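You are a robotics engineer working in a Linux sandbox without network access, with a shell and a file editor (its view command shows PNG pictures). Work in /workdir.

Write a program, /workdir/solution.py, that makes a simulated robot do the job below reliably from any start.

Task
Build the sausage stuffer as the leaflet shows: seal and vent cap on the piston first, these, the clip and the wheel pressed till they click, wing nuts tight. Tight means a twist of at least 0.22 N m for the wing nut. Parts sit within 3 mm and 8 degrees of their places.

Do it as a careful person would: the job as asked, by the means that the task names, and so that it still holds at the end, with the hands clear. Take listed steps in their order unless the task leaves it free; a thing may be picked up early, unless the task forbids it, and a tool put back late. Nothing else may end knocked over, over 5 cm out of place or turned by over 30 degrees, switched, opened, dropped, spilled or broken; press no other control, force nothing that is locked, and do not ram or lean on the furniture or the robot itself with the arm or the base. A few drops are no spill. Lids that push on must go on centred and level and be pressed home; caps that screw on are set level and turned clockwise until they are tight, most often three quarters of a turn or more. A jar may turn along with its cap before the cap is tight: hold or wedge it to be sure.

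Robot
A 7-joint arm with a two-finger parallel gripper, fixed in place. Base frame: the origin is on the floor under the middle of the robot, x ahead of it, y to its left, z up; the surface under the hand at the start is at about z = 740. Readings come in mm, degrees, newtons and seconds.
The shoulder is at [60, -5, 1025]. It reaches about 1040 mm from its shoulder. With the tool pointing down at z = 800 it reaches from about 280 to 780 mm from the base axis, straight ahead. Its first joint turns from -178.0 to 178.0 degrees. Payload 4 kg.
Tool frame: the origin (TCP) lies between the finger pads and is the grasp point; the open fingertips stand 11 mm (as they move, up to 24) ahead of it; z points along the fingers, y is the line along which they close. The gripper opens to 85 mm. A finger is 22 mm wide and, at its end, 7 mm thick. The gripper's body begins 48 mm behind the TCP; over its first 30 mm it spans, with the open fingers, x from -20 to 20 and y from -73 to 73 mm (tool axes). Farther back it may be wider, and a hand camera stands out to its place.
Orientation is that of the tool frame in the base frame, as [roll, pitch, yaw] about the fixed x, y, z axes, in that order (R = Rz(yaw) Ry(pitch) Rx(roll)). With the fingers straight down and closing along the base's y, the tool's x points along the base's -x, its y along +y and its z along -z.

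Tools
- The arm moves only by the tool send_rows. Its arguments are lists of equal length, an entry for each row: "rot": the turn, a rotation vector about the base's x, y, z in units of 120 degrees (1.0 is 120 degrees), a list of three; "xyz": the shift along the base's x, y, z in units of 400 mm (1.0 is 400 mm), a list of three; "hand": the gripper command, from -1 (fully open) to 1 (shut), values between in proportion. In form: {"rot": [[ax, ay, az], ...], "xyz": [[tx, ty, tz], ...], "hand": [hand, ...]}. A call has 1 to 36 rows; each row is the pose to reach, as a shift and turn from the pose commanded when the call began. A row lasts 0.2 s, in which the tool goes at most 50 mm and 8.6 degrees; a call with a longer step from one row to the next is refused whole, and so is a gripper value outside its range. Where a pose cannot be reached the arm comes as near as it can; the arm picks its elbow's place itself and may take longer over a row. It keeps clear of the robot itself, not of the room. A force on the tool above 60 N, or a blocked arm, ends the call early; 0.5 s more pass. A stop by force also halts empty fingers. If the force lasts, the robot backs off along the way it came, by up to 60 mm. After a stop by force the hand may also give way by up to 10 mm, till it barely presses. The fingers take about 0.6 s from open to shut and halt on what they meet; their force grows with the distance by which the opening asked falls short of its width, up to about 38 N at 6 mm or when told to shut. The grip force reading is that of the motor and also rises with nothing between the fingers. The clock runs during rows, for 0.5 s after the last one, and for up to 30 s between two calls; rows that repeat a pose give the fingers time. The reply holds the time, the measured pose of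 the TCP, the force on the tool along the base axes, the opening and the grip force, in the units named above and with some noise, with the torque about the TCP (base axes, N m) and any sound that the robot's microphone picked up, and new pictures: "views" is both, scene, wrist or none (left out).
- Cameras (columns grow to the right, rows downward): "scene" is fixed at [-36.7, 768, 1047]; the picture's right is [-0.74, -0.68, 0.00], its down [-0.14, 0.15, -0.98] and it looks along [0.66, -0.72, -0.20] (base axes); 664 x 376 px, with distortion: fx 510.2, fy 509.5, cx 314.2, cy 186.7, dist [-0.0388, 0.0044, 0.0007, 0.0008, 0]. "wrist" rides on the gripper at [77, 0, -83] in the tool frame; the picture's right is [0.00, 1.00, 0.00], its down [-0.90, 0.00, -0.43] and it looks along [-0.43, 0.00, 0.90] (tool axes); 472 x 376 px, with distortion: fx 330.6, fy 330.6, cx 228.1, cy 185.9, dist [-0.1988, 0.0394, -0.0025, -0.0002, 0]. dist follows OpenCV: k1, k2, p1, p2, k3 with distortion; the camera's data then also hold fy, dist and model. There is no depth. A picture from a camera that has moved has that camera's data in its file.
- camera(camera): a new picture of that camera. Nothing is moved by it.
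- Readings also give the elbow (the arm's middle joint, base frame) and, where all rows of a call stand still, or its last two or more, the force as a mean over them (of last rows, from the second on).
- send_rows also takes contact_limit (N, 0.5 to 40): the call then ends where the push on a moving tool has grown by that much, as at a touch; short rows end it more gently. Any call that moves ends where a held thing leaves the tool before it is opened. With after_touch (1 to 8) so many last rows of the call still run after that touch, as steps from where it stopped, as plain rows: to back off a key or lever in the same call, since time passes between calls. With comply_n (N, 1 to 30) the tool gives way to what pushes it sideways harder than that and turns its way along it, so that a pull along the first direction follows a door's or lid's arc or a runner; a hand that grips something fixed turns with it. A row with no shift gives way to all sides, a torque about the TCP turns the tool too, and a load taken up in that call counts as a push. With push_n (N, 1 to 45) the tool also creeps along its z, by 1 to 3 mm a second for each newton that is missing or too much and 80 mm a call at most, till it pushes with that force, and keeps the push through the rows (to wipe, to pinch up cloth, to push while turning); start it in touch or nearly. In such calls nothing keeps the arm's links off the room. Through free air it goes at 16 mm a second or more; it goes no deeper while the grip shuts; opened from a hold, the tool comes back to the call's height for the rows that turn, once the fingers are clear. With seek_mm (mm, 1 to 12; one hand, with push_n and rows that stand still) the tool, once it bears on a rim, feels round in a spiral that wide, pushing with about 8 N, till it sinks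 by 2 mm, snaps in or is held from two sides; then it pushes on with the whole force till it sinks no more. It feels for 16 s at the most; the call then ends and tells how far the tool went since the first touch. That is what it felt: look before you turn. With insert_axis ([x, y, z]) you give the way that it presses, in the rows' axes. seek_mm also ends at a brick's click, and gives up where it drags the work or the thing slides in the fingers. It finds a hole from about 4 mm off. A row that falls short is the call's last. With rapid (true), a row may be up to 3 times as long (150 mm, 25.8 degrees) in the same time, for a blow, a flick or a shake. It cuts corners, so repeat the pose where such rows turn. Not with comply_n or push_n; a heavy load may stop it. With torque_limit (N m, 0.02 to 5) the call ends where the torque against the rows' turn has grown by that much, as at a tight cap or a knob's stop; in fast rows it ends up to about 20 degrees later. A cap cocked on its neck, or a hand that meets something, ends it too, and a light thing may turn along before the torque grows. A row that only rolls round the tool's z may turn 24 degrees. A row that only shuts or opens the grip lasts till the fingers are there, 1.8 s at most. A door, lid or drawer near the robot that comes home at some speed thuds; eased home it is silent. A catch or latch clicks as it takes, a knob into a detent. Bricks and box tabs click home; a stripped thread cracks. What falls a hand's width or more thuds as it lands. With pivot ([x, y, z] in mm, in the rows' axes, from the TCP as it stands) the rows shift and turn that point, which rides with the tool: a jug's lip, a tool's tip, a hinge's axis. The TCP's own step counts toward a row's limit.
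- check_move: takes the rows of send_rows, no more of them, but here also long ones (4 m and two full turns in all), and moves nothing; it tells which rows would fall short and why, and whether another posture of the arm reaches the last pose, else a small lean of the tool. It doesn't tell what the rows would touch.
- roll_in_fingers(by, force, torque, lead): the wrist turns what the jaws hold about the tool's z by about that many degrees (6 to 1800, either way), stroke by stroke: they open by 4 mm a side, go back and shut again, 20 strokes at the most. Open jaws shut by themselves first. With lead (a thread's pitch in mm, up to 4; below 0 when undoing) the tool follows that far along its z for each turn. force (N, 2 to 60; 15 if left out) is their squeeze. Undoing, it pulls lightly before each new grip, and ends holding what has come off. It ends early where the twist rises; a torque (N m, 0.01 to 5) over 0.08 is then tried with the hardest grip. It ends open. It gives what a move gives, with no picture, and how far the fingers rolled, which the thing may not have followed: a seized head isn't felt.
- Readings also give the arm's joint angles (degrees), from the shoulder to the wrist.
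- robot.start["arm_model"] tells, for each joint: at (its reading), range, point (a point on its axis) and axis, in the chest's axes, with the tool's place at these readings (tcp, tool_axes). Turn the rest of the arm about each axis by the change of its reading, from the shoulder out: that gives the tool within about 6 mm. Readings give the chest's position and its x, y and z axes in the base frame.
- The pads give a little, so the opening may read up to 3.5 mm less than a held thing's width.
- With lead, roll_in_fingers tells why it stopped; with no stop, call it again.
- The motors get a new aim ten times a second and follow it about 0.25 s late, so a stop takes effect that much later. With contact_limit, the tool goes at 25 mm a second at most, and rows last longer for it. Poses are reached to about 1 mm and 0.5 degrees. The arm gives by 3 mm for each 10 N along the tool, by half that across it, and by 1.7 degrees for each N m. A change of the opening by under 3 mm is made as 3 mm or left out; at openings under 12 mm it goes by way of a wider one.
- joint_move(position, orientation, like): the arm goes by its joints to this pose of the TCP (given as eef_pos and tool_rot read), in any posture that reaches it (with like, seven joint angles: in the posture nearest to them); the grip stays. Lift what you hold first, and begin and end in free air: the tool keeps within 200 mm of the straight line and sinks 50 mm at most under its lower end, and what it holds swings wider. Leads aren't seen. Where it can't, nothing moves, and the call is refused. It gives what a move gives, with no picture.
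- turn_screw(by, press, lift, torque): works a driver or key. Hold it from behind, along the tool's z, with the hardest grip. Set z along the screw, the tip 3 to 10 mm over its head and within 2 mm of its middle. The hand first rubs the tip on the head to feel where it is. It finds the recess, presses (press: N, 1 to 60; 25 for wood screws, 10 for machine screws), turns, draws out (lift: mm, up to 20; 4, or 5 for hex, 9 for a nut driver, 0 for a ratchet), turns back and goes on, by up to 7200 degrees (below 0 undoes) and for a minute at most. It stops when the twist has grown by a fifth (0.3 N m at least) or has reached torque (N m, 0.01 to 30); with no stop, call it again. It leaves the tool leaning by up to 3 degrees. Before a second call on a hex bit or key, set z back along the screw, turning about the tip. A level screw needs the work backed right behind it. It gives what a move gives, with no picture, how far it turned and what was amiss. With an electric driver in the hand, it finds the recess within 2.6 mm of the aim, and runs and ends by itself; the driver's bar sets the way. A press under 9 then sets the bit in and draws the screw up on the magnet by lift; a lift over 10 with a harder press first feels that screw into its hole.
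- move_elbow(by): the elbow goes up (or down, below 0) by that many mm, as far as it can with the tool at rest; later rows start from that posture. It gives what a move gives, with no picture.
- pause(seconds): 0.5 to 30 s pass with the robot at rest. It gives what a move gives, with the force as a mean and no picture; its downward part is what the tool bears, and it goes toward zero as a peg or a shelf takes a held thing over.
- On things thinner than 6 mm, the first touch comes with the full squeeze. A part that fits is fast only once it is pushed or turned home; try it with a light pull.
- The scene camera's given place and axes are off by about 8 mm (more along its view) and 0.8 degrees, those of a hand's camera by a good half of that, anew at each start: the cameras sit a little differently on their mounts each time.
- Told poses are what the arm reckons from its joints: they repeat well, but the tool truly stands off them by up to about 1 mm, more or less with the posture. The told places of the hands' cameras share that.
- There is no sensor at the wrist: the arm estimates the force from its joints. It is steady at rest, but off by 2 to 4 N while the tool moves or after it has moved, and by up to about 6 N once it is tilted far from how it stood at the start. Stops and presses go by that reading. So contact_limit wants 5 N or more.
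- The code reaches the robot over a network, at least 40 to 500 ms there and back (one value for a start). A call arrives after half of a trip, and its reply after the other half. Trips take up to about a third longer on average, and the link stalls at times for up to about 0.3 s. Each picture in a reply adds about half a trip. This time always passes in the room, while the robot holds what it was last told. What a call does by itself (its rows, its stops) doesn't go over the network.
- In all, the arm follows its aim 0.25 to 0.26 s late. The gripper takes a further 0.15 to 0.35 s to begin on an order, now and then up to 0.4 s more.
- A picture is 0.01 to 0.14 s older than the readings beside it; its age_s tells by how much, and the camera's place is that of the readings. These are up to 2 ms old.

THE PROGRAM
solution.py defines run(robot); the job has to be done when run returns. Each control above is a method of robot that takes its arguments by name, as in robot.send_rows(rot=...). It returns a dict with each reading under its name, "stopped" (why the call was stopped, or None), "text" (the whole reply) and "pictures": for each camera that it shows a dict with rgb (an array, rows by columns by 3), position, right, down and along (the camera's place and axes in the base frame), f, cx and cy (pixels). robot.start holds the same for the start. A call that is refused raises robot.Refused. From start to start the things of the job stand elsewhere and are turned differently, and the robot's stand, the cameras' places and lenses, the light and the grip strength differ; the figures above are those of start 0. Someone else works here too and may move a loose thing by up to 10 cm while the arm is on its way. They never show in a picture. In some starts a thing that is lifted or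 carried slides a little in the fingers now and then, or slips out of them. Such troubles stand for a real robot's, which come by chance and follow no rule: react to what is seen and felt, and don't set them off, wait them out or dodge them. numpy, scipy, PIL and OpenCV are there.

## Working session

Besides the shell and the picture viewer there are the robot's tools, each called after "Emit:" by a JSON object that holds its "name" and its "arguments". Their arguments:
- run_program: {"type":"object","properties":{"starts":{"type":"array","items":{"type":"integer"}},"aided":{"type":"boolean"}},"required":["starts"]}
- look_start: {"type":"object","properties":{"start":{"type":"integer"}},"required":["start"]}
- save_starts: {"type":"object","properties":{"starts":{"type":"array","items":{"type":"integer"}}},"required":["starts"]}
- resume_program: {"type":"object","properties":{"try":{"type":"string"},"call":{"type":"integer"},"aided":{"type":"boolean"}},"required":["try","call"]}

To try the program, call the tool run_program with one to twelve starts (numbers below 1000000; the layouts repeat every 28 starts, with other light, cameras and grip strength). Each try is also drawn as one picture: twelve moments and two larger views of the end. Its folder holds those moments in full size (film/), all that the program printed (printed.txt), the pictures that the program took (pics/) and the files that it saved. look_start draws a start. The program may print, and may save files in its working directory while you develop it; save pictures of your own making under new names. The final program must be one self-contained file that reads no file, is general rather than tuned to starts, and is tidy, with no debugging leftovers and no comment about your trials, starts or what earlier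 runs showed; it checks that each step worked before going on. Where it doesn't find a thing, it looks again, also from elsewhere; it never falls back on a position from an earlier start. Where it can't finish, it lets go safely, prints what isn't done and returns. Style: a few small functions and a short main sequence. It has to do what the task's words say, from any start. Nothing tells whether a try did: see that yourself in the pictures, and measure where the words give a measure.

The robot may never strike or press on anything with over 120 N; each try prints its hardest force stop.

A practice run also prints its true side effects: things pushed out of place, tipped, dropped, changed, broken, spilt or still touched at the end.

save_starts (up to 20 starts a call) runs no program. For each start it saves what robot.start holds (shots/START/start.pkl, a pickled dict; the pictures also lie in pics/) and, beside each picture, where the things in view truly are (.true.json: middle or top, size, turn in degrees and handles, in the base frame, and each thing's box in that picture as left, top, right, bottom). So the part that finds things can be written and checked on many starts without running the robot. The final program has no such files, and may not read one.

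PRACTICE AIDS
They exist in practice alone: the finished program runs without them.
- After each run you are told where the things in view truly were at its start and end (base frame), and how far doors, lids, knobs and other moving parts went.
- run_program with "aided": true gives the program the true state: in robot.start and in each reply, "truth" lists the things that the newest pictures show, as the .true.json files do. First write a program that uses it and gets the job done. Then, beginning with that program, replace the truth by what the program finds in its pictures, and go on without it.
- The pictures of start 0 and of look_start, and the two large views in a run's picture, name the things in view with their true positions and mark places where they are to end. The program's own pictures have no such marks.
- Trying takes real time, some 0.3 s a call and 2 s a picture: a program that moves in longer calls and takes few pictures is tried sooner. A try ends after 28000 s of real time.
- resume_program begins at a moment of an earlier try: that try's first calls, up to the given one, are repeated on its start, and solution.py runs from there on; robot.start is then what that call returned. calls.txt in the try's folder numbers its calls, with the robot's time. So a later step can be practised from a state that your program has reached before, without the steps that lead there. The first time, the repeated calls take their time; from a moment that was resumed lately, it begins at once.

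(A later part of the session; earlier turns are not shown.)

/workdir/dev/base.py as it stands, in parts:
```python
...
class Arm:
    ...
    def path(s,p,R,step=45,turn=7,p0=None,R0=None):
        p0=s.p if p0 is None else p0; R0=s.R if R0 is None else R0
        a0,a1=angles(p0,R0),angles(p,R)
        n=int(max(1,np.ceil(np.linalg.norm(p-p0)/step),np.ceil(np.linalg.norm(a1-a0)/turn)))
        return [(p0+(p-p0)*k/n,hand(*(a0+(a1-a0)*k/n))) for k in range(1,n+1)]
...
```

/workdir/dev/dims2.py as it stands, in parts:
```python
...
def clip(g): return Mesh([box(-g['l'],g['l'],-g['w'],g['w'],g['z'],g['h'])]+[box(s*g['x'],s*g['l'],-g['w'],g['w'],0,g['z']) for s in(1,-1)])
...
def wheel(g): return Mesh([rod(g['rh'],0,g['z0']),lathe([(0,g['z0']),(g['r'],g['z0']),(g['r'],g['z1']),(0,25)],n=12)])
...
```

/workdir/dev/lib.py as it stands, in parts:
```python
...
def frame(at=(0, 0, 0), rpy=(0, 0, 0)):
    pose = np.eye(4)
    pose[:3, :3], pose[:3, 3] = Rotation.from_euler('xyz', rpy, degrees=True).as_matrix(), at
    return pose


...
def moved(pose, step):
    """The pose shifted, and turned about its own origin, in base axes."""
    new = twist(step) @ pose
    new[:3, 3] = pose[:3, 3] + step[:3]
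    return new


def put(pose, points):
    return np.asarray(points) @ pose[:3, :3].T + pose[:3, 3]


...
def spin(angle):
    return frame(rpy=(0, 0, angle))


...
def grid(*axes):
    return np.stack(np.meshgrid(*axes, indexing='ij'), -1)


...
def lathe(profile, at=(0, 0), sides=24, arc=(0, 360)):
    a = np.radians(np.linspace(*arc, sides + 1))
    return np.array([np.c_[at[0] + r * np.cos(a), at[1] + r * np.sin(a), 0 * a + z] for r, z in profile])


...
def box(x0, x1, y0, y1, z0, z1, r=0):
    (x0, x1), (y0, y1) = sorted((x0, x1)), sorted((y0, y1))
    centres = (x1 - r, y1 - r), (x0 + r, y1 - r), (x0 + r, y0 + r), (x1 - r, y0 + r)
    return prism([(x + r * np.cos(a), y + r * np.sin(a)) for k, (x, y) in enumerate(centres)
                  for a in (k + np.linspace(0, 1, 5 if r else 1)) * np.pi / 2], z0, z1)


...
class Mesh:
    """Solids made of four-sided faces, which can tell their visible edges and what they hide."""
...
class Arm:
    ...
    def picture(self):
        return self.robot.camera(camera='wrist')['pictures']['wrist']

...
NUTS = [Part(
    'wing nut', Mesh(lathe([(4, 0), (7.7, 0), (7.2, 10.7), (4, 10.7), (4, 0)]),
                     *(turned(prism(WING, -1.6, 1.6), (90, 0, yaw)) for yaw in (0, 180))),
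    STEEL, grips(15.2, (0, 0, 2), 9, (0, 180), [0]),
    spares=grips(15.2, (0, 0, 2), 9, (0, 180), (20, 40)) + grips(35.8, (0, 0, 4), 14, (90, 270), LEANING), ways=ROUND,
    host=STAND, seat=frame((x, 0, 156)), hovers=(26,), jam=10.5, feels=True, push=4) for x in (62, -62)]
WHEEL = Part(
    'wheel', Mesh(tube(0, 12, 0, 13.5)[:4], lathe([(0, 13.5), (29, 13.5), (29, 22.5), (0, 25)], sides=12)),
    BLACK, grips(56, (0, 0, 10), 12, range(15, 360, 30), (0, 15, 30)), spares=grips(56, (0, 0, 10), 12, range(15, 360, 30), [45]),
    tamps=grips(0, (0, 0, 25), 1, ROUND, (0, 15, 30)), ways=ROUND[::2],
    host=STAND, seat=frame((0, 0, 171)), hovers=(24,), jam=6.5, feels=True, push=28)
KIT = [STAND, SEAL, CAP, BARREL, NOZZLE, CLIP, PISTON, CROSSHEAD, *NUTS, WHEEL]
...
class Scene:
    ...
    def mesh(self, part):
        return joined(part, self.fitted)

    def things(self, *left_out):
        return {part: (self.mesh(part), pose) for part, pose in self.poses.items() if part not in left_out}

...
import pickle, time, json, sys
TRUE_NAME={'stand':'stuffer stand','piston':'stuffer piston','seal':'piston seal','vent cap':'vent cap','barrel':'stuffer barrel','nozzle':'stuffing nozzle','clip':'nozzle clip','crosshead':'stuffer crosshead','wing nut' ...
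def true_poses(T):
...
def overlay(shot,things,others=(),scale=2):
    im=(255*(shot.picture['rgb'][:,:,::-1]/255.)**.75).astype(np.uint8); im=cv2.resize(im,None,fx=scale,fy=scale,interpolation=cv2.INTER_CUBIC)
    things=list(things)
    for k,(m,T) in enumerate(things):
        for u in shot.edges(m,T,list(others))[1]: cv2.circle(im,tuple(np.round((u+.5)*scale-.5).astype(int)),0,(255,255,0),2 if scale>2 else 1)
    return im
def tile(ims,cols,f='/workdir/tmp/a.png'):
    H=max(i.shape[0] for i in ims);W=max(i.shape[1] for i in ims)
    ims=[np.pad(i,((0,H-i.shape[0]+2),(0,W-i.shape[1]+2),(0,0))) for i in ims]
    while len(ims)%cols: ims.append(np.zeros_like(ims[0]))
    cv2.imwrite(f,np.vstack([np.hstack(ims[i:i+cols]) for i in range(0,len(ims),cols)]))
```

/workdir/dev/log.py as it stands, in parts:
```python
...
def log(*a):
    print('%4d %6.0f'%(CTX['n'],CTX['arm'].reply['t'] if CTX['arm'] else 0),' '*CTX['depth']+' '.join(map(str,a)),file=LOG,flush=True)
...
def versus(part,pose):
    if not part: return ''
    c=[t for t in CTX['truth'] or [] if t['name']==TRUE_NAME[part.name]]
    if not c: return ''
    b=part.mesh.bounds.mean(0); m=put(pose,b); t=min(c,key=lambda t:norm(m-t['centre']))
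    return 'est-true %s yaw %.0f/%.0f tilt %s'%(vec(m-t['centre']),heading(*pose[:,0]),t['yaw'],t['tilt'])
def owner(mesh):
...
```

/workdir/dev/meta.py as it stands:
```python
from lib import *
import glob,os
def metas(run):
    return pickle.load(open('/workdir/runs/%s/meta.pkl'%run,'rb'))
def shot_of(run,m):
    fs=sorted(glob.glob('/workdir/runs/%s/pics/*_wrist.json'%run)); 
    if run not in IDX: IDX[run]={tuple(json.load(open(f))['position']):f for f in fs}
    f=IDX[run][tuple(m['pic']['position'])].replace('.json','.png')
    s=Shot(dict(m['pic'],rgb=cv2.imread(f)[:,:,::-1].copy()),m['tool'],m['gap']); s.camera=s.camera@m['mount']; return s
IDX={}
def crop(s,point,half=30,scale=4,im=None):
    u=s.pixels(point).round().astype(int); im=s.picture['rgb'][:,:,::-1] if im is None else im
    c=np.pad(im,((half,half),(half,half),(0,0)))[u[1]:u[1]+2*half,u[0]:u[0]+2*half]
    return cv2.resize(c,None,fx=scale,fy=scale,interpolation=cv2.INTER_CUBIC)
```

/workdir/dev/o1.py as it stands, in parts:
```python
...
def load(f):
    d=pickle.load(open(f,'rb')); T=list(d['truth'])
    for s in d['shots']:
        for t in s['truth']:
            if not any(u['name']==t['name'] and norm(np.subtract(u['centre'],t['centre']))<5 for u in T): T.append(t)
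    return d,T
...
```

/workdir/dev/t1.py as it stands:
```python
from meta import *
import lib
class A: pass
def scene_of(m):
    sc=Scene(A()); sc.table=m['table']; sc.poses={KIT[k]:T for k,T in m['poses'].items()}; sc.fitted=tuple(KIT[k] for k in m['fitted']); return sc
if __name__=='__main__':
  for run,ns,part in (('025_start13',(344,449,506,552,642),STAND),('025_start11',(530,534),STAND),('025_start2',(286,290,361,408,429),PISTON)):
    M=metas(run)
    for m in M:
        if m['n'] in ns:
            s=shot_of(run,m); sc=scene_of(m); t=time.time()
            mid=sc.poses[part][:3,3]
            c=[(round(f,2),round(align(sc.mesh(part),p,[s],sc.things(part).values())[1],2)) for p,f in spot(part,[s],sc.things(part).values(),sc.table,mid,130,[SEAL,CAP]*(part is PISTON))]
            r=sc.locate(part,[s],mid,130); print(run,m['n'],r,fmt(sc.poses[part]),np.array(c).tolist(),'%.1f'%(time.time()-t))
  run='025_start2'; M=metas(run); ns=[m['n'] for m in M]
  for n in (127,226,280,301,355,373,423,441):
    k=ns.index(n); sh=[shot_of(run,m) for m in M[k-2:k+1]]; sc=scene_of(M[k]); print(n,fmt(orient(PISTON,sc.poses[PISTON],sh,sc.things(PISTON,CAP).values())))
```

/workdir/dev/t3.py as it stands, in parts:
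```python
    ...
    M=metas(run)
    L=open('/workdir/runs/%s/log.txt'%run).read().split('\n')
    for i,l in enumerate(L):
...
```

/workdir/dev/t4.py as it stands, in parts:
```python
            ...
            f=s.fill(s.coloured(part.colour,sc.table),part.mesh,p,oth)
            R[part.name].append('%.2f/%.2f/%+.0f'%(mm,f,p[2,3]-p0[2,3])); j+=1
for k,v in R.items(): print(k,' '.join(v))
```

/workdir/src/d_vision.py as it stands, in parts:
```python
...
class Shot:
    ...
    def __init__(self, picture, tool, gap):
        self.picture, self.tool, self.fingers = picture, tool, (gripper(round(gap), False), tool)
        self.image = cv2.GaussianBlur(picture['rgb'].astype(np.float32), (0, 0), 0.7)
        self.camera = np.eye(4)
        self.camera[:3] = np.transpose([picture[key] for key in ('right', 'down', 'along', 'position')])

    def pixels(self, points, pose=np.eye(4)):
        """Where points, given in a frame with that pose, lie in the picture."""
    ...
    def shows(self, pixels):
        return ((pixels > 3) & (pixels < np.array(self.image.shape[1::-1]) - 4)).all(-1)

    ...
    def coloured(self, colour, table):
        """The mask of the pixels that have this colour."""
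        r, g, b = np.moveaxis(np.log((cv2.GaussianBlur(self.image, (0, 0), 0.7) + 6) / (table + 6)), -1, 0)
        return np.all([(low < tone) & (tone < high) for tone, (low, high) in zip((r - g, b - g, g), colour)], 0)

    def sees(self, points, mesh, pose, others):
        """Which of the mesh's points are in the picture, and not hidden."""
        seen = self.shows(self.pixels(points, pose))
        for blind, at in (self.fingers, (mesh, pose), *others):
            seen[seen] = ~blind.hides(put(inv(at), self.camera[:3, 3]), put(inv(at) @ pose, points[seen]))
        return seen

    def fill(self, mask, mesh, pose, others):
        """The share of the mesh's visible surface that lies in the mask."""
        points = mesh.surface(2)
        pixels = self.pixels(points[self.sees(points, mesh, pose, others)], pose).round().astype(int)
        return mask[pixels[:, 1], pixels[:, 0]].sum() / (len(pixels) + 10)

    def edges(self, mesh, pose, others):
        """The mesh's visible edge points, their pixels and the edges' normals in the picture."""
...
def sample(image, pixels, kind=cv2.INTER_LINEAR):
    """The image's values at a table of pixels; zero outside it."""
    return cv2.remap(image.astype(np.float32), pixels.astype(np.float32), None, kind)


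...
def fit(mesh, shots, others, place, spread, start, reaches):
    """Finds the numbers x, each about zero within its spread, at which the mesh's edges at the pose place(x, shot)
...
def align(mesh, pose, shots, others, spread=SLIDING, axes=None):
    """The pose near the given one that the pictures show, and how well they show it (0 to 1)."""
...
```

```bash
cd /workdir; grep -h " IN " runs/03[23]_*/log.txt | sed 's/[()]//g' | awk '{p=$4; if($5 !~ /^-?[0-9]/){p=$4$5; z=$8} else z=$7; a[p]=a[p]" "z} END{for(k in a) print k":"a[k]}'; for r in runs/03[23]_*; do echo $r $(awk '/insert nozzle/{c=0} /lower/{c++} /IN nozzle/{printf "%d ",c} /TROUBLE/{ }' $r/log.txt) ; done | tr '\n' ';'
```

```text
clip: 0.9 1.7 1.2 -4.5 2.3 1.7 1.3 0.6 1.3 1.0 1.3 1.0
wingnut0: 7.6 7.0 7.9 8.9 7.6 7.9 8.4 7.5 7.1 7.5 6.7 7.8
barrel: -0.2 -0.2 2.0 -0.3 0.1 -0.2 0.1 -0.1 0.1 -0.1 -0.2 -0.0
wingnut1: 7.6 7.2 7.9 8.6 7.5 7.8 7.3 7.5 7.5 7.5 7.2
wheel: 1.1 1.1 2.1 1.0 1.4 1.1 1.0 1.0 1.3 1.1
crosshead: -0.2 0.1 0.4 -0.7 0.2 0.0 0.1 0.1 -0.1 -0.9 0.1
piston: -0.0 -0.2 -0.2 0.4 -0.1 -0.2 -0.1 0.0 -0.1 0.2 0.8 -0.1
ventcap: 2.6 1.0 2.6 1.4 2.3 1.9 2.8 0.4 2.1 0.4 1.7 1.5
seal: 5.6 7.1 5.3 8.1 8.5 8.3 8.3 8.0 7.3 7.5 8.4 7.1
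nozzle: -0.4 -0.4 0.3 0.3 -0.1 0.5 -0.4 -0.4 -0.4 -0.2 -0.1 0.4
runs/032_start12 1;runs/033_start17 1;runs/033_start18 2;runs/033_start19 1;runs/033_start20 2;runs/033_start21 2;runs/033_start22 2;runs/033_start23 1;runs/033_start24 2;runs/033_start25;runs/033_start26 1;runs/033_start5 1;runs/033_start9 2;
```

```bash
cd /workdir; grep -h DROP runs/028_*/printed.txt | grep -v "tilt 0 " | cut -c1-110 | sort; grep -h DROP runs/028_*/printed.txt | awk '{print $2}' | sort | uniq -c | tr '\n' ' '; cd dev; cat > t7.py <<'E'
from t1 import *
import collections,sys
# confirm features on every picture that shows a seat, with and without the part on it
R=collections.defaultdict(list)
runs=sorted(os.path.basename(d) for d in glob.glob('/workdir/runs/03[23]_*')+glob.glob('/workdir/runs/027_*'))[int(sys.argv[1])::2]
for run in runs:
    M=metas(run); L=open('/workdir/runs/%s/log.txt'%run).read().split('\n')
    for i,l in enumerate(L):
        if ' confirm ' not in l: continue
        j=i+1
        while ' align ' in L[j]:
            n=int(L[j][:4]); m=next(m for m in M if m['n']==n); s=shot_of(run,m); sc=scene_of(m)
            nm=l.split('confirm ')[1].split(' [')[0]; part=next(p for p in KIT if p.name+(str(NUTS.index(p)) if p in NUTS else '')==nm)
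            oth=sc.things(part).values(); p0=sc.poses[part]
            p,mm=align(sc.mesh(part),p0,[s],oth,(1,1,5,1,1,5))
            f=s.fill(s.coloured(part.colour,sc.table),part.mesh,p,oth)
            mid=put(p0,part.mesh.bounds.mean(0)); c=[t['centre']-mid for t in m['truth'] if t['name']==TRUE_NAME[part.name]]
            d=min(c,key=norm) if c else np.array([99,99,99])
            R[part.name,bool(norm(d[:2])<6 and abs(d[2])<14)].append('%.2f/%.2f/%+.0f'%(mm,f,p[2,3]-p0[2,3]+part.short)); j+=1
pickle.dump(R,open('/tmp/r%s.pkl'%sys.argv[1],'wb'))
E
export OMP_NUM_THREADS=1 OPENBLAS_NUM_THREADS=1; python3 t7.py 0 & python3 t7.py 1; wait; python3 -c "
import pickle
a,b=[pickle.load(open('/tmp/r%d.pkl'%k,'rb')) for k in (0,1)]
for k in sorted(set(a)|set(b)): print(k,' '.join(sorted(a[k]+b[k])))"
```

```text
DROP barrel 130 still dist 173 tilt 90 z [729.0, 839.0] [753.0, -63.0, 784.0]
DROP barrel 130 still dist 312 tilt 90 z [-22.0, 94.0] [449.0, 614.0, 36.0]
DROP barrel 205 moving dist 190 tilt 90 z [735.0, 834.0] [750.0, 6.0, 784.0]
DROP barrel 205 moving dist 39 tilt 65 z [740.0, 881.0] [622.0, -86.0, 811.0]
DROP barrel 205 still dist 197 tilt 90 z [-16.0, 100.0] [400.0, -644.0, 42.0]
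DROP barrel 60 False unseen
DROP barrel 60 True unseen
DROP barrel 60 still dist 509 tilt 90 z [-22.0, 94.0] [-170.0, -296.0, 36.0]
DROP clip 130 moving dist 17 tilt 90 z [740.0, 757.0] [375.0, 409.0, 748.0]
DROP clip 205 True unseen
DROP crosshead 205 moving dist 20 tilt 180 z [0.0, 22.0] [330.0, -470.0, 11.0]
DROP crosshead 60 still dist 138 tilt 90 z [0.0, 28.0] [408.0, 397.0, 14.0]
DROP nozzle 130 moving dist 29 tilt 8 z [731.0, 772.0] [462.0, 331.0, 751.0]
DROP nozzle 130 still dist 641 tilt 172 z [-9.0, 32.0] [790.0, 552.0, 11.0]
DROP nozzle 205 moving dist 121 tilt 90 z [-9.0, 32.0] [267.0, 357.0, 11.0]
DROP nozzle 205 moving dist 54 tilt 172 z [731.0, 772.0] [535.0, 294.0, 751.0]
DROP nozzle 60 True unseen
DROP nozzle 60 moving dist 692 tilt 172 z [-9.0, 32.0] [985.0, 513.0, 11.0]
DROP nozzle 60 moving dist 786 tilt 90 z [-9.0, 32.0] [1060.0, 650.0, 11.0]
DROP nozzle 60 still dist 275 tilt 172 z [-9.0, 32.0] [53.0, -371.0, 11.0]
DROP piston 130 moving dist 132 tilt 101 z [695.0, 825.0] [709.0, -49.0, 760.0]
DROP piston 130 still dist 611 tilt 101 z [-44.0, 84.0] [-301.0, -481.0, 20.0]
DROP piston 205 moving dist 775 tilt 101 z [-43.0, 83.0] [-463.0, -520.0, 20.0]
DROP piston 205 moving dist 90 tilt 101 z [-43.0, 83.0] [205.0, 488.0, 20.0]
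DROP piston 60 True unseen
DROP piston 60 still dist 322 tilt 101 z [-45.0, 85.0] [514.0, 241.0, 20.0]
DROP seal 130 False unseen
DROP seal 130 True unseen
DROP seal 130 still dist 6 tilt 51 z [738.0, 801.0] [504.0, -297.0, 770.0]
DROP seal 205 False unseen
DROP seal 205 still dist 69 tilt 180 z [740.0, 750.0] [448.0, -336.0, 745.0]
DROP vent cap 130 True unseen
DROP vent cap 130 moving dist 109 tilt 89 z [737.0, 755.0] [681.0, -29.0, 746.0]
DROP vent cap 60 still dist 39 tilt 90 z [739.0, 754.0] [467.0, 372.0, 746.0]
DROP wheel 130 moving dist 1199 tilt 37 z [-16.0, 48.0] [-888.0, -460.0, 16.0]
DROP wheel 205 moving dist 634 tilt 180 z [0.0, 25.0] [494.0, 139.0, 12.0]
DROP wheel 205 still dist 536 tilt 37 z [-16.0, 48.0] [-195.0, -288.0, 16.0]
DROP wheel 60 moving dist 656 tilt 180 z [0.0, 25.0] [-362.0, 456.0, 12.0]
DROP wheel 60 moving dist 781 tilt 180 z [0.0, 25.0] [491.0, -280.0, 12.0]
DROP wing nut 130 still dist 717 tilt 98 z [-7.0, 21.0] [943.0, 170.0, 7.0]
DROP wing nut 205 moving dist 144 tilt 98 z [733.0, 761.0] [558.0, -293.0, 747.0]
DROP wing nut 205 moving dist 483 tilt 98 z [-7.0, 21.0] [506.0, 910.0, 7.0]
DROP wing nut 205 still dist 110 tilt 98 z [733.0, 761.0] [539.0, -416.0, 747.0]
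DROP wing nut 205 still dist 110 tilt 98 z [743.0, 771.0] [407.0, -519.0, 757.0]
DROP wing nut 205 still dist 130 tilt 98 z [-7.0, 21.0] [241.0, 595.0, 7.0]
DROP wing nut 60 moving dist 130 tilt 98 z [-7.0, 21.0] [241.0, 595.0, 7.0]
DROP wing nut 60 moving dist 50 tilt 98 z [737.0, 757.0] [345.0, 365.0, 747.0]
      8 barrel       6 clip       8 crosshead       8 nozzle       8 piston       8 seal       3 vent       8 wheel      15 wing ('barrel', True) 0.63/0.09/-1 0.67/0.27/-0 0.69/0.01/-2 0.71/0.06/-3 0.74/0.06/-3 0.74/0.07/-2 0.74/0.10/-2 0.74/0.10/-3 0.76/0.15/-1 0.77/0.05/-3 0.77/0.08/-2 0.78/0.08/-2 0.79/0.07/-1 0.80/0.07/+0 0.80/0.10/-2 0.81/0.01/+1 0.82/0.06/-3 0.84/0.06/-2 0.84/0.10/-3 0.89/0.10/-3
('clip', True) 0.66/0.90/-1 0.68/0.95/-2 0.69/0.93/-2 0.70/0.94/+1 0.72/0.91/-1 0.75/0.94/-1 0.76/0.95/-1 0.80/0.84/+2 0.81/0.84/-1 0.81/0.96/-1 0.82/0.93/-1 0.82/0.94/-0 0.83/0.93/+2 0.84/0.92/-1 0.84/0.94/+2 0.84/0.94/-1 0.85/0.91/+2 0.86/0.94/+1 0.88/0.90/-1
('crosshead', False) 0.19/0.52/-0 0.28/0.41/-6 0.29/0.47/-8 0.29/0.54/-8 0.31/0.38/-8 0.32/0.53/-1 0.33/0.51/-1 0.33/0.53/-1 0.34/0.55/-0 0.34/0.56/-10 0.38/0.57/-10
('crosshead', True) 0.67/0.86/-1 0.74/0.89/-0 0.74/0.89/-1 0.74/0.89/-1 0.74/0.90/-0 0.75/0.88/+0 0.75/0.89/+0 0.75/0.89/-1 0.75/0.90/-1 0.77/0.87/-1 0.77/0.89/-1 0.77/0.90/-0 0.78/0.88/-0 0.78/0.88/-1 0.78/0.90/-0 0.80/0.89/+0 0.81/0.88/+0 0.81/0.89/-0
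('nozzle', False) 0.25/0.00/-2 0.26/0.00/-3 0.33/0.00/+0
('nozzle', True) 0.67/0.05/-2 0.67/0.20/-2 0.71/0.08/-2 0.72/0.11/-2 0.72/0.26/-1 0.72/0.35/-2 0.73/0.07/-3 0.73/0.12/-2 0.73/0.18/-2 0.73/0.18/-2 0.73/0.25/-2 0.74/0.07/-1 0.74/0.31/-2 0.75/0.09/-3 0.76/0.10/-0 0.76/0.21/-2 0.76/0.34/-2 0.77/0.14/-3 0.79/0.09/-2
('piston', False) 0.14/0.00/+2 0.14/0.00/+7 0.22/0.08/-2
('piston', True) 0.59/0.06/-0 0.61/0.03/-0 0.62/0.12/+0 0.62/0.16/+1 0.64/0.14/+1 0.64/0.14/-1 0.65/0.08/-1 0.66/0.07/-0 0.66/0.10/+0 0.66/0.10/-0 0.66/0.13/-0 0.66/0.22/+0 0.69/0.13/+0 0.69/0.16/+1 0.70/0.20/+0 0.71/0.14/-0 0.71/0.15/+1 0.72/0.09/+1 0.73/0.18/+1
('seal', False) 0.39/0.00/-0 0.40/0.00/+0 0.40/0.00/+0 0.40/0.00/-0 0.41/0.00/-0 0.41/0.00/-0 0.42/0.00/+7 0.43/0.00/+6 0.43/0.00/-0 0.46/0.00/-1 0.46/0.00/-1 0.47/0.00/+2 0.47/0.00/-0 0.50/0.00/-2 0.52/0.00/-1 0.69/0.00/-8 0.69/0.00/-8 0.71/0.00/-8 0.71/0.00/-8 0.72/0.00/-8 0.72/0.00/-8 0.72/0.00/-8
('seal', True) 0.31/0.43/+15 0.31/0.49/+6 0.32/0.51/+12 0.33/0.58/+9 0.36/0.46/+15 0.67/0.70/+0 0.70/0.56/+3 0.71/0.62/+1 0.72/0.75/+1 0.73/0.68/+2 0.74/0.73/+1 0.74/0.73/+2 0.75/0.59/+2 0.75/0.74/+2 0.75/0.79/+1 0.76/0.70/+2 0.76/0.74/+1 0.77/0.76/+2 0.77/0.78/+2 0.79/0.66/+3 0.79/0.71/+2 0.79/0.79/+2 0.79/0.87/+1 0.79/0.89/+1 0.80/0.72/+1 0.80/0.81/+1 0.80/0.86/+1 0.81/0.85/+2 0.82/0.78/+2
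('vent cap', True) 0.30/0.45/+5 0.31/0.60/+1 0.32/0.56/+7 0.39/0.55/+7 0.39/0.62/+3 0.43/0.56/+6 0.46/0.67/+4 0.47/0.66/+5 0.47/0.71/+2 0.48/0.68/+0 0.49/0.75/+3 0.50/0.66/+4 0.51/0.64/+3 0.51/0.67/+4 0.52/0.62/+2 0.53/0.63/+0 0.53/0.72/+2 0.53/0.74/+4 0.55/0.68/-0 0.56/0.63/-1 0.57/0.69/+0 0.59/0.70/+0 0.60/0.75/-1 0.61/0.62/+0 0.63/0.77/-2
('wheel', False) 0.15/0.09/-0 0.15/0.10/+1 0.16/0.10/+1 0.16/0.10/+2 0.17/0.09/-0 0.18/0.09/-1 0.18/0.10/-0 0.19/0.09/-1 0.19/0.10/-1 0.19/0.12/-1 0.19/0.15/-0 0.20/0.13/-0 0.21/0.11/+0 0.22/0.12/-1 0.24/0.04/+1 0.25/0.04/+1 0.27/0.05/-1 0.28/0.03/+0 0.28/0.03/+0 0.28/0.04/-0 0.30/0.05/-1
('wheel', True) 0.48/0.79/+0 0.49/0.68/+0 0.49/0.74/+0 0.49/0.83/+1 0.50/0.70/+1 0.50/0.77/-0 0.51/0.79/-0 0.52/0.73/+0 0.52/0.81/+0 0.53/0.68/+0 0.53/0.68/+0 0.53/0.74/+1 0.53/0.77/+0 0.54/0.74/+0 0.54/0.77/+1 0.55/0.74/+0 0.60/0.79/+0
('wing nut', False) 0.10/0.03/+0 0.18/0.05/+1 0.20/0.45/+0 0.20/0.46/-1 0.21/0.44/+1 0.21/0.46/+1 0.22/0.43/+0 0.23/0.41/+1 0.23/0.41/+1 0.23/0.43/+1 0.24/0.40/+0 0.24/0.42/+1 0.25/0.45/-0 0.26/0.41/+1 0.27/0.40/+1 0.27/0.41/+0 0.32/0.34/-0 0.35/0.02/+2 0.36/0.27/-1 0.37/0.34/-0 0.37/0.36/+1 0.38/0.36/+0 0.39/0.34/+0 0.39/0.38/+0
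('wing nut', True) 0.28/0.20/+5 0.43/0.52/+0 0.45/0.30/+7 0.54/0.48/+0 0.55/0.39/+6 0.56/0.28/+6 0.56/0.38/+4 0.58/0.38/+6 0.58/0.39/+8 0.58/0.46/+7 0.59/0.26/+8 0.59/0.64/+6 0.60/0.19/+6 0.60/0.33/+6 0.60/0.33/+7 0.60/0.45/+7 0.60/0.54/+6 0.60/0.58/+7 0.61/0.33/+8 0.61/0.34/+7 0.61/0.40/+6 0.61/0.49/+7 0.61/0.65/+6 0.62/0.34/+7 0.62/0.36/+7 0.62/0.44/+7 0.62/0.63/+6 0.63/0.25/+8 0.63/0.26/+6 0.63/0.32/+6 0.63/0.36/+7 0.63/0.79/+6 0.64/0.23/+8 0.64/0.48/+6 0.64/0.48/+7 0.65/0.56/+7 0.66/0.30/+8 0.66/0.45/+7 0.69/0.25/+7
```

```bash
cd /workdir; for r in 033_start19 033_start21; do awk '/===== fit the wheel/{f=1} f' runs/$r/log.txt | sed 's/  */ /g; s/est-true/e/g' | grep "align wheel\|SIGHT\|TROUBLE\|locate wheel" | cut -c1-150 | head -26; done; grep -h "align wheel" runs/03[23]*/log.txt runs/027*/log.txt | grep " 9[0-9][0-9]\.[0-9] |" | grep -v "91[0-3]\.[0-9] |" | sed 's/.* m \([0-9.]*\) .*/\1/' | sort | tr '\n' ' '
```

```text
 931 2222 locate wheel 0.85+0.60 0.32 0.25 [396.7 -51.0 740.0 | 0.0 0.0 -4.5] e (0.7 0.0 0.5) yaw -5/-16 tilt 0
 936 2232 align wheel d (1.0 -0.8 0.0 0.0 0.0 -1.2) m 0.48 [397.7 -51.8 740.0 | 0.0 0.0 -5.7] e (1.7 -0.8 0.5) yaw -6/-16 tilt 0
 945 2256 align wheel d (-1.1 -2.1 -2.4 -3.1 0.4 0.1) m 0.38 [622.7 243.5 932.4 | 2.6 -1.2 -169.7] e (-1.1 -0.9 -2.1) yaw -170/-180 tilt 1
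 945 2256 TROUBLE the wheel has shifted in the fingers
 961 2302 locate wheel 0.86+0.59 0.32 0.27 [397.8 -51.8 740.0 | 0.0 0.0 -4.9] e (0.8 0.2 0.5) yaw -5/-15 tilt 0
 966 2312 align wheel d (1.0 -0.7 0.0 0.0 0.0 -0.8) m 0.47 [398.7 -52.5 740.0 | 0.0 0.0 -5.7] e (1.7 -0.5 0.5) yaw -6/-15 tilt 0
 982 2341 align wheel d (3.3 -0.2 4.3 0.1 -3.5 0.1) m 0.33 [624.6 245.7 939.4 | -3.0 0.4 100.2] e (2.9 -0.4 3.8) yaw 100/91 tilt 1
 982 2341 TROUBLE the wheel has shifted in the fingers
 998 2383 locate wheel 0.87+0.59 0.34 0.25 [399.4 -52.5 740.0 | 0.0 0.0 -2.2] e (0.4 0.5 0.5) yaw -2/-14 tilt 0
1004 2404 align wheel d (-2.1 0.8 0.0 0.0 0.0 -1.8) m 0.46 [397.3 -51.7 740.0 | 0.0 0.0 -4.0] e (-1.7 1.3 0.5) yaw -4/-14 tilt 0
1014 2427 align wheel d (1.2 1.8 1.9 0.9 -0.6 -0.0) m 0.44 [623.0 248.0 936.6 | 0.7 0.8 -80.2] e (1.9 1.8 2.1) yaw -80/-91 tilt 1
1014 2427 TROUBLE the wheel has shifted in the fingers
1030 2471 locate wheel 0.86+0.61 0.33 0.27 [397.9 -52.8 740.0 | 0.0 0.0 -3.8] e (0.9 0.2 0.5) yaw -4/-14 tilt 0
1035 2481 align wheel d (0.9 -1.0 0.0 0.0 0.0 -0.0) m 0.47 [398.8 -53.9 740.0 | 0.0 0.0 -3.8] e (1.8 -0.9 0.5) yaw -4/-14 tilt 0
1045 2500 align wheel d (1.2 3.1 -2.1 2.8 -0.6 -0.0) m 0.37 [622.9 249.5 933.0 | 2.2 -1.0 9.8] e (0.8 2.0 -2.5) yaw 10/0 tilt 1
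1045 2500 TROUBLE the wheel has shifted in the fingers
1061 2541 locate wheel 0.88+0.60 0.33 0.26 [400.0 -52.7 740.0 | 0.0 0.0 8.4] e (1.0 0.3 0.5) yaw 8/-14 tilt 0
1066 2550 align wheel d (0.7 -1.0 0.0 0.0 0.0 0.8) m 0.49 [400.7 -53.7 740.0 | 0.0 0.0 9.3] e (1.7 -0.7 0.5) yaw 9/-14 tilt 0
1080 2585 align wheel d (-0.9 -0.5 0.7 -0.4 -0.1 -0.1) m 0.47 [620.8 246.0 935.7 | 0.1 -0.5 -80.3] e (-1.2 0.0 1.2) yaw -80/-103 tilt 1
1080 2585 SIGHT wheel px 2.5 old e (-0.3 0.5 0.5) yaw -80/-103 tilt 1 fit e (-1.2 0.0 1.2) yaw -80/-103 tilt 1
1098 2616 align wheel d (-0.1 -0.4 0.4 -0.0 0.1 3.0) m 0.49 [619.8 244.3 911.4 | -0.1 0.0 -77.1] e (-1.2 0.3 -0.1) yaw -77/-103 tilt 0
 998 1857 locate wheel 0.78+0.58 0.27 0.25 [380.4 36.7 740.0 | 0.0 0.0 4.2] e (-0.6 0.7 0.5) yaw 4/162 tilt 0
1003 1865 align wheel d (-0.6 -0.1 0.0 0.0 0.0 -6.1) m 0.50 [379.8 36.6 740.0 | 0.0 0.0 -1.8] e (-1.2 0.6 0.5) yaw -2/162 tilt 0
1013 1882 align wheel d (-2.2 -1.4 -0.9 -1.5 1.7 -0.1) m 0.40 [609.7 302.7 933.9 | -2.0 -0.4 -50.3] e (-2.0 0.1 -0.6) yaw -50/114 tilt 1
1013 1882 TROUBLE the wheel has shifted in the fingers
1030 1920 locate wheel 0.79+0.61 0.28 0.25 [378.8 37.0 740.0 | 0.0 0.0 8.3] e (-0.2 0.0 0.5) yaw 8/163 tilt 0
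1035 1928 align wheel d (-0.8 -0.1 0.0 0.0 0.0 -2.1) m 0.51 [378.1 36.9 740.0 | 0.0 0.0 6.2] e (-0.9 -0.1 0.5) yaw 6/163 tilt 0
1049 1951 align wheel d (-2.2 0.5 0.2 0.3 1.3 0.1) m 0.47 [608.6 305.9 935.3 | -1.5 0.7 -80.0] e (-2.0 0.8 -0.3) yaw -80/76 tilt 2
1049 1951 SIGHT wheel px 4.7 old e (-0.1 0.3 -0.4) yaw -80/76 tilt 2 fit e (-2.0 0.8 -0.3) yaw -80/76 tilt 2
1068 1977 align wheel d (-0.6 -0.2 0.9 0.0 -0.3 1.0) m 0.53 [611.0 304.6 911.9 | 0.3 -0.0 -79.2] e (-1.0 1.6 0.4) yaw -79/76 tilt 0
0.33 0.37 0.38 0.40 0.43 0.43 0.44 0.45 0.46 0.47 0.47 0.47 0.47 0.47 0.48 0.48 0.49 0.50 0.51 0.52 0.52 0.53 
```

```bash
cd /workdir/dev; cat > t6.py <<'E'
from t1 import *
ims=[];ov=[]
for run,ns in (('033_start19',(936,945,982,1098)),('033_start18',(876,884))):
    for m in metas(run):
        if m['n'] not in ns: continue
        s=shot_of(run,m); t=[t for t in m['truth'] if t['name']=='hand wheel'][0]
        pose=frame(np.array(t['centre'])-(0,0,12.5),(0,0,t['yaw']))
        if t['tilt']>90: pose=pose@frame((0,0,25),(180,0,0))
        im=(255*(s.picture['rgb'][:,:,::-1]/255.)**.5).astype(np.uint8)
        h=int(45*330/norm(s.camera[:3,3]-t['centre']))
        a=cv2.resize(crop(s,np.array(t['centre']),h,1,im),(330,330),interpolation=cv2.INTER_CUBIC)
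        for p in s.edges(WHEEL.mesh,pose,[])[1].round().astype(int): im[p[1],p[0]]=(0,0,255)
        ims.append(np.vstack([a,cv2.resize(crop(s,np.array(t['centre']),h,1,im),(330,330),interpolation=cv2.INTER_CUBIC)]))
cv2.imwrite('/workdir/tmp/a.png',np.hstack(ims)); print(t)
E
python3 t6.py
```

```text
{'name': 'hand wheel', 'centre': [539.0, 148.0, 752.0], 'size': [58.0, 58.0, 25.0], 'yaw': 78.0, 'tilt': 180, 'foot_top_z': [740.0, 765.0]}
```

View /workdir/tmp/a.png

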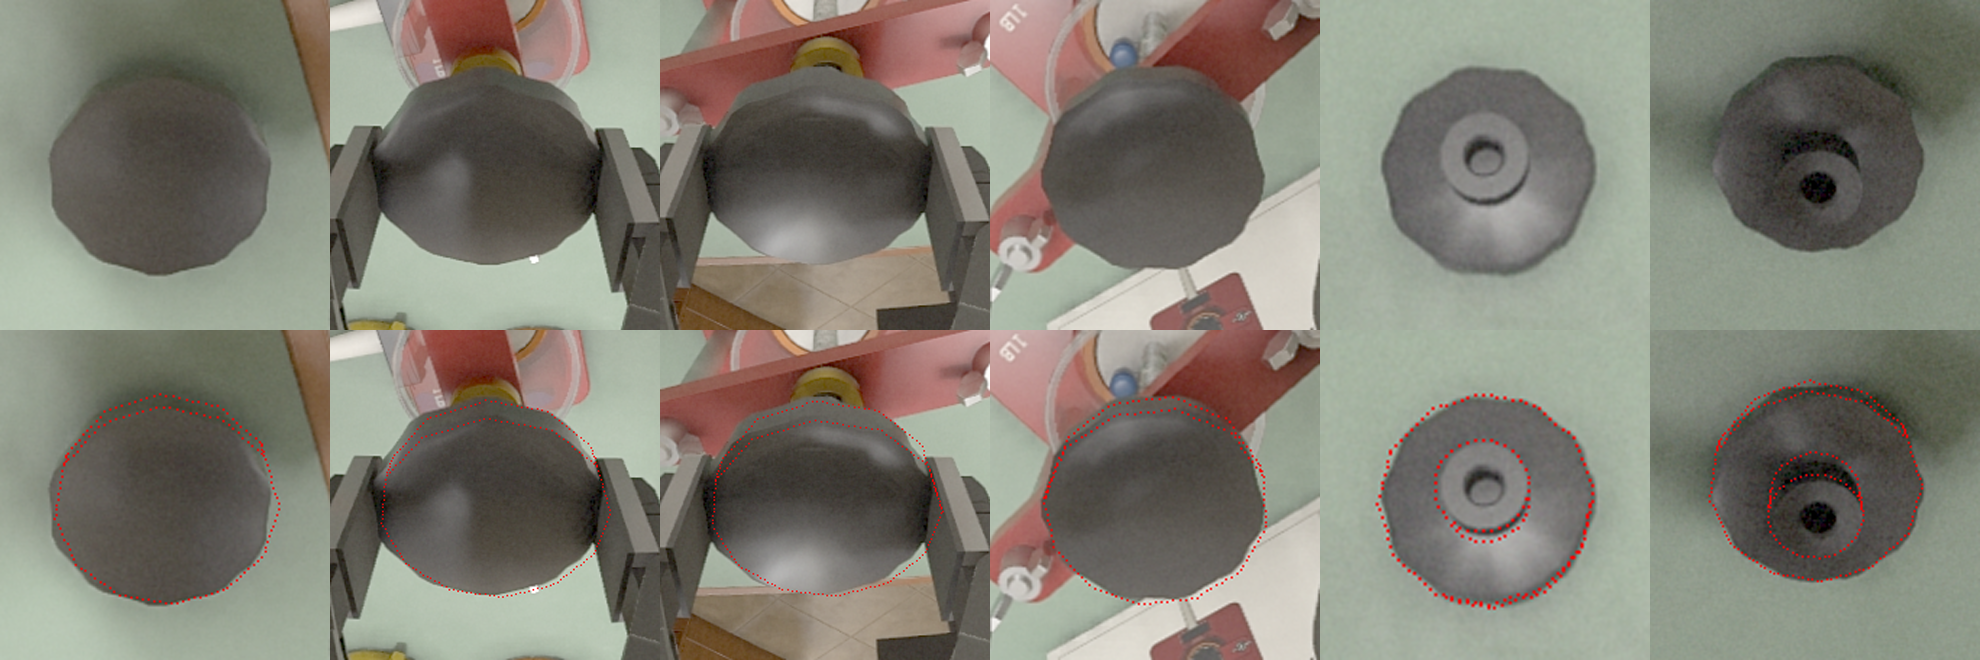

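```bash
cd /workdir/dev; cat > t8.py <<'E'
from t1 import *
# rectify the wheel at a height, in its own frame
ims=[];R=[]
for run in ['033_start18','033_start19','033_start21','033_start17','033_start5','032_start12','033_start9','033_start20']:
    for m in metas(run):
        t=[t for t in m['truth'] if t['name']=='hand wheel']
        if not t or t[0]['centre'][2]>760: continue
        t=t[0]; pos=np.array(m['pic']['position']); d=pos-t['centre']
        if norm(d)>260 or d[2]/norm(d)<.85: continue
        s=shot_of(run,m)
        pose=frame(np.array(t['centre'])-(0,0,12.5),(0,0,t['yaw']))
        if not s.shows(s.pixels(WHEEL.mesh.corners,pose)).all(): continue
        z=19 if t['tilt']<90 else 6
        g=grid(np.arange(-36,36,.25),np.arange(-36,36,.25),[z])[:,:,0].swapaxes(0,1)[::-1]
        im=(255*(sample(s.picture['rgb'][:,:,::-1],s.pixels(g,pose),cv2.INTER_CUBIC).clip(0,255)/255.)**.55).astype(np.uint8)
        cv2.putText(im,'%s %d t%d a%.0f'%(run[9:],m['n'],t['tilt'],np.degrees(np.arccos(d[2]/norm(d)))),(2,12),0,.45,(0,0,255))
        ims.append(im)
print(len(ims)); tile(ims[:18],6)
E
python3 t8.py
```

```text
55
```

View /workdir/tmp/a.png

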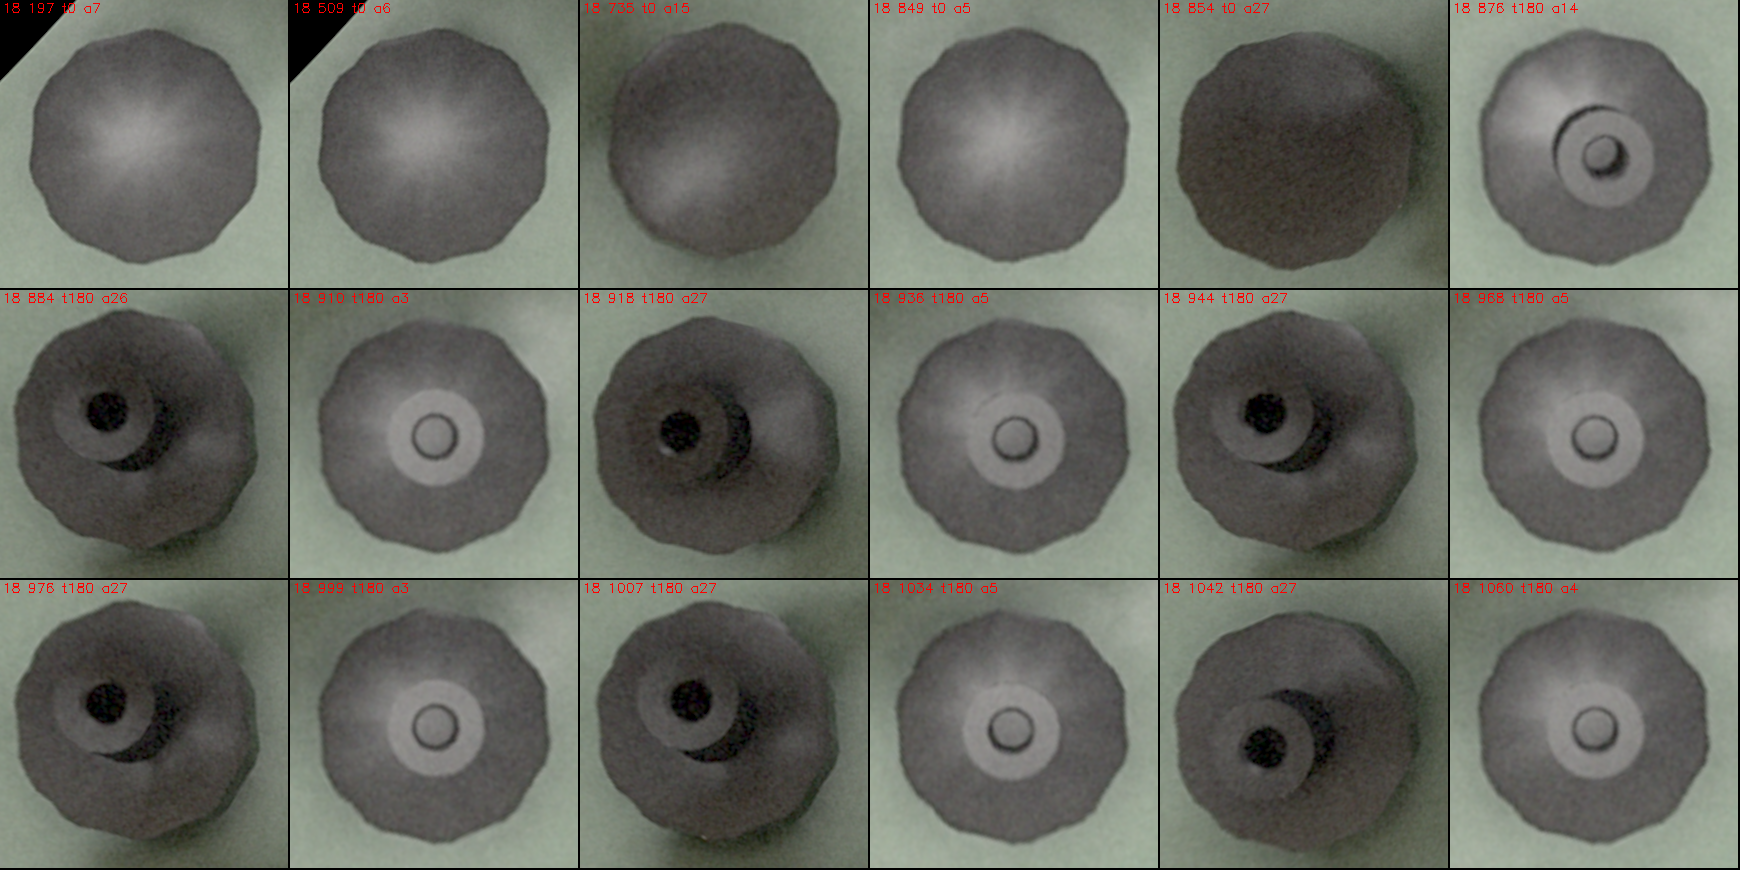

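```bash
cd /workdir/dev; cat > t8.py <<'E'
from t1 import *
S=[];R=[]
for run in ['033_start18','033_start19','033_start21','033_start17','033_start5','032_start12','033_start9','033_start20','033_start23','033_start24']:
    for m in metas(run):
        t=[t for t in m['truth'] if t['name']=='hand wheel']
        if not t: continue
        t=t[0]; pos=np.array(m['pic']['position']); d=pos-t['centre']
        if norm(d)>270 or 5<t['tilt']<175: continue
        pose=frame(np.array(t['centre'])-(0,0,12.5),(0,0,t['yaw']))
        if t['centre'][2]<760: pose[2,3]=740
        if t['tilt']>90: pose=pose@frame((0,0,25),(180,0,0))
        s=shot_of(run,m)
        if not s.shows(s.pixels(WHEEL.mesh.corners,pose)).all() or s.sees(WHEEL.mesh.corners,Mesh(box(0,.1,0,.1,0,.1)),pose,[]).mean()<.75: continue
        S.append((run,m['n'],s,pose,np.degrees(np.arccos(d[2]/norm(d))),t['tilt']))
        if d[2]/norm(d)>.985 and t['centre'][2]<760 and t['tilt']<5:
            th=np.radians(np.arange(0,360,2)); rr=np.arange(24,33,.1)
            g=np.stack([np.outer(np.cos(th),rr),np.outer(np.sin(th),rr),18+np.zeros((180,len(rr)))],-1)
            G=sample(s.image,s.pixels(g,pose),cv2.INTER_CUBIC)[...,1]; r=rr[np.diff(cv2.blur(G,(7,1)),axis=1).argmax(1)]
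            F=np.fft.rfft(r)/90; k=np.argsort(-abs(F[2:]))[:3]+2
            print(run,m['n'],'r %.2f'%r.mean(),[(int(j),round(abs(F[j]),2),int(np.degrees(np.angle(F[j])))) for j in k])
print(len(S),np.histogram([x[4] for x in S],range(0,91,10))[0]); pickle.dump([(r,n,p,a,t) for r,n,s,p,a,t in S],open('/tmp/wheel.pkl','wb'))
E
python3 t8.py
```

```text
033_start18 197 r 29.03 [(10, np.float64(0.53), -124), (5, np.float64(0.11), -6), (4, np.float64(0.08), 176)]
033_start18 509 r 29.01 [(10, np.float64(0.53), -124), (5, np.float64(0.09), -8), (6, np.float64(0.09), -166)]
033_start18 849 r 28.98 [(10, np.float64(0.51), -128), (5, np.float64(0.1), -11), (9, np.float64(0.08), -123)]
033_start19 931 r 28.96 [(10, np.float64(0.5), -127), (11, np.float64(0.18), -151), (5, np.float64(0.11), -6)]
033_start19 961 r 28.97 [(10, np.float64(0.46), -127), (11, np.float64(0.2), -161), (9, np.float64(0.1), 113)]
033_start19 998 r 28.97 [(10, np.float64(0.49), -126), (11, np.float64(0.19), -170), (9, np.float64(0.12), 141)]
033_start19 1030 r 28.96 [(10, np.float64(0.45), -121), (11, np.float64(0.2), -151), (2, np.float64(0.09), 27)]
033_start19 1061 r 28.97 [(10, np.float64(0.46), -123), (11, np.float64(0.2), -161), (9, np.float64(0.14), 110)]
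033_start21 998 r 29.25 [(2, np.float64(0.55), -35), (3, np.float64(0.46), -62), (4, np.float64(0.39), -99)]
033_start21 1030 r 29.24 [(2, np.float64(0.51), -29), (8, np.float64(0.4), 45), (7, np.float64(0.33), 60)]
033_start17 710 r 28.84 [(10, np.float64(0.51), -125), (5, np.float64(0.18), 3), (9, np.float64(0.16), -107)]
033_start5 720 r 28.90 [(10, np.float64(0.5), -128), (9, np.float64(0.12), -138), (5, np.float64(0.11), -1)]
032_start12 762 r 28.96 [(10, np.float64(0.53), -132), (11, np.float64(0.1), -142), (5, np.float64(0.09), -1)]
033_start9 866 r 28.92 [(10, np.float64(0.51), -130), (5, np.float64(0.11), 3), (11, np.float64(0.11), -130)]
033_start20 843 r 29.00 [(10, np.float64(0.52), -126), (5, np.float64(0.13), -6), (6, np.float64(0.1), -169)]
033_start23 749 r 28.97 [(10, np.float64(0.49), -131), (9, np.float64(0.16), -168), (4, np.float64(0.09), 167)]
033_start24 839 r 28.95 [(10, np.float64(0.48), -126), (9, np.float64(0.14), 179), (5, np.float64(0.11), -2)]
118 [23  5 57 25  3  4  0  1  0]
```

```bash
cd /workdir/dev; cat > t9.py <<'E'
from t1 import *
D=pickle.load(open('/tmp/wheel.pkl','rb')); MM={}
rng=np.random.default_rng(0)
D=[d for d in D if d[3]>30 or d[4]>90 and d[3]>20 or rng.random()<.25]
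S=[]
for run,n,p,a,t in D:
    m=next(m for m in MM.setdefault(run,metas(run) if run not in MM else 0) if m['n']==n); S.append((shot_of(run,m),p@spin(12.6)))
print(len(S))
def mesh(x):
    hr,hz,R,z0,z1,r2,z2,ri=x
    return Mesh(lathe([(ri,hz),(ri,0),(hr,0),(hr,hz)]),lathe([(0,hz),(R,z0),(R,z1),(r2,z2),(0,25)],sides=10))
def score(x,show=False):
    me=mesh(x); out=[]
    for s,p in S:
        y,m=fit(me,[s],[],lambda y,shot:moved(p,y),(2,2,.5,0,0,2),np.zeros(6),(4,3,2))
        e,_,nn=s.edges(me,moved(p,y),[]); out.append(m)
    if show: print(np.round(out,2))
    return np.mean(out)
x=np.array([12,11,29.7,13.5,21,22,24,5.2]); best=score(x); print(best)
for step in (2,1,.5):
    for it in range(2):
        for k in range(len(x)):
            for d in (step,-step):
                y=x.copy(); y[k]+=d*(.4 if k in (0,2,7) else 1)
                if y[6]>25 or y[4]>=y[6] or y[3]>=y[4]: continue
                v=score(y)
                if v>best: x,best=y,v; break
    print(step,x,best,flush=True)
score(x,True)
ims=[]
for s,p in [S[i] for i in np.argsort([-d[3] for d in D])[:12]]:
    me=mesh(x); y,m=fit(me,[s],[],lambda y,shot:moved(p,y),(2,2,.5,0,0,2),np.zeros(6),(4,3,2)); q=moved(p,y)
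    o=overlay(s,[(me,q)],scale=4); u=(s.pixels(put(q,(0,0,12)))*4).astype(int); h=int(4*42*330/norm(s.camera[:3,3]-q[:3,3]))
    ims.append(cv2.resize(np.pad(o,((h,h),(h,h),(0,0)))[u[1]:u[1]+2*h,u[0]:u[0]+2*h],(320,320),interpolation=cv2.INTER_AREA))
tile(ims,6)
E
export OMP_NUM_THREADS=1 OPENBLAS_NUM_THREADS=1; time python3 t9.py
```

```text
59
0.5495747521837803
2 [11.2 11.  29.7 11.5 21.  24.  24.   4.4] 0.5869827065649404
1 [11.2 11.  29.7 11.5 21.  25.  24.   4.4] 0.5893674102498506
0.5 [11.  12.  29.5 12.5 21.5 26.  24.   4.8] 0.624450705275523
[0.69 0.81 0.53 0.48 0.55 0.57 0.53 0.59 0.65 0.58 0.61 0.4  0.6  0.29
 0.68 0.55 0.81 0.67 0.57 0.58 0.23 0.28 0.65 0.66 0.68 0.61 0.65 0.73
 0.58 0.64 0.7  0.65 0.43 0.7  0.67 0.65 0.65 0.66 0.69 0.6  0.7  0.81
 0.54 0.7  0.78 0.73 0.75 0.67 0.62 0.49 0.68 0.77 0.55 0.77 0.6  0.7
 0.74 0.75 0.62]
real	0m28.793s
user	0m28.713s
sys	0m0.092s
```

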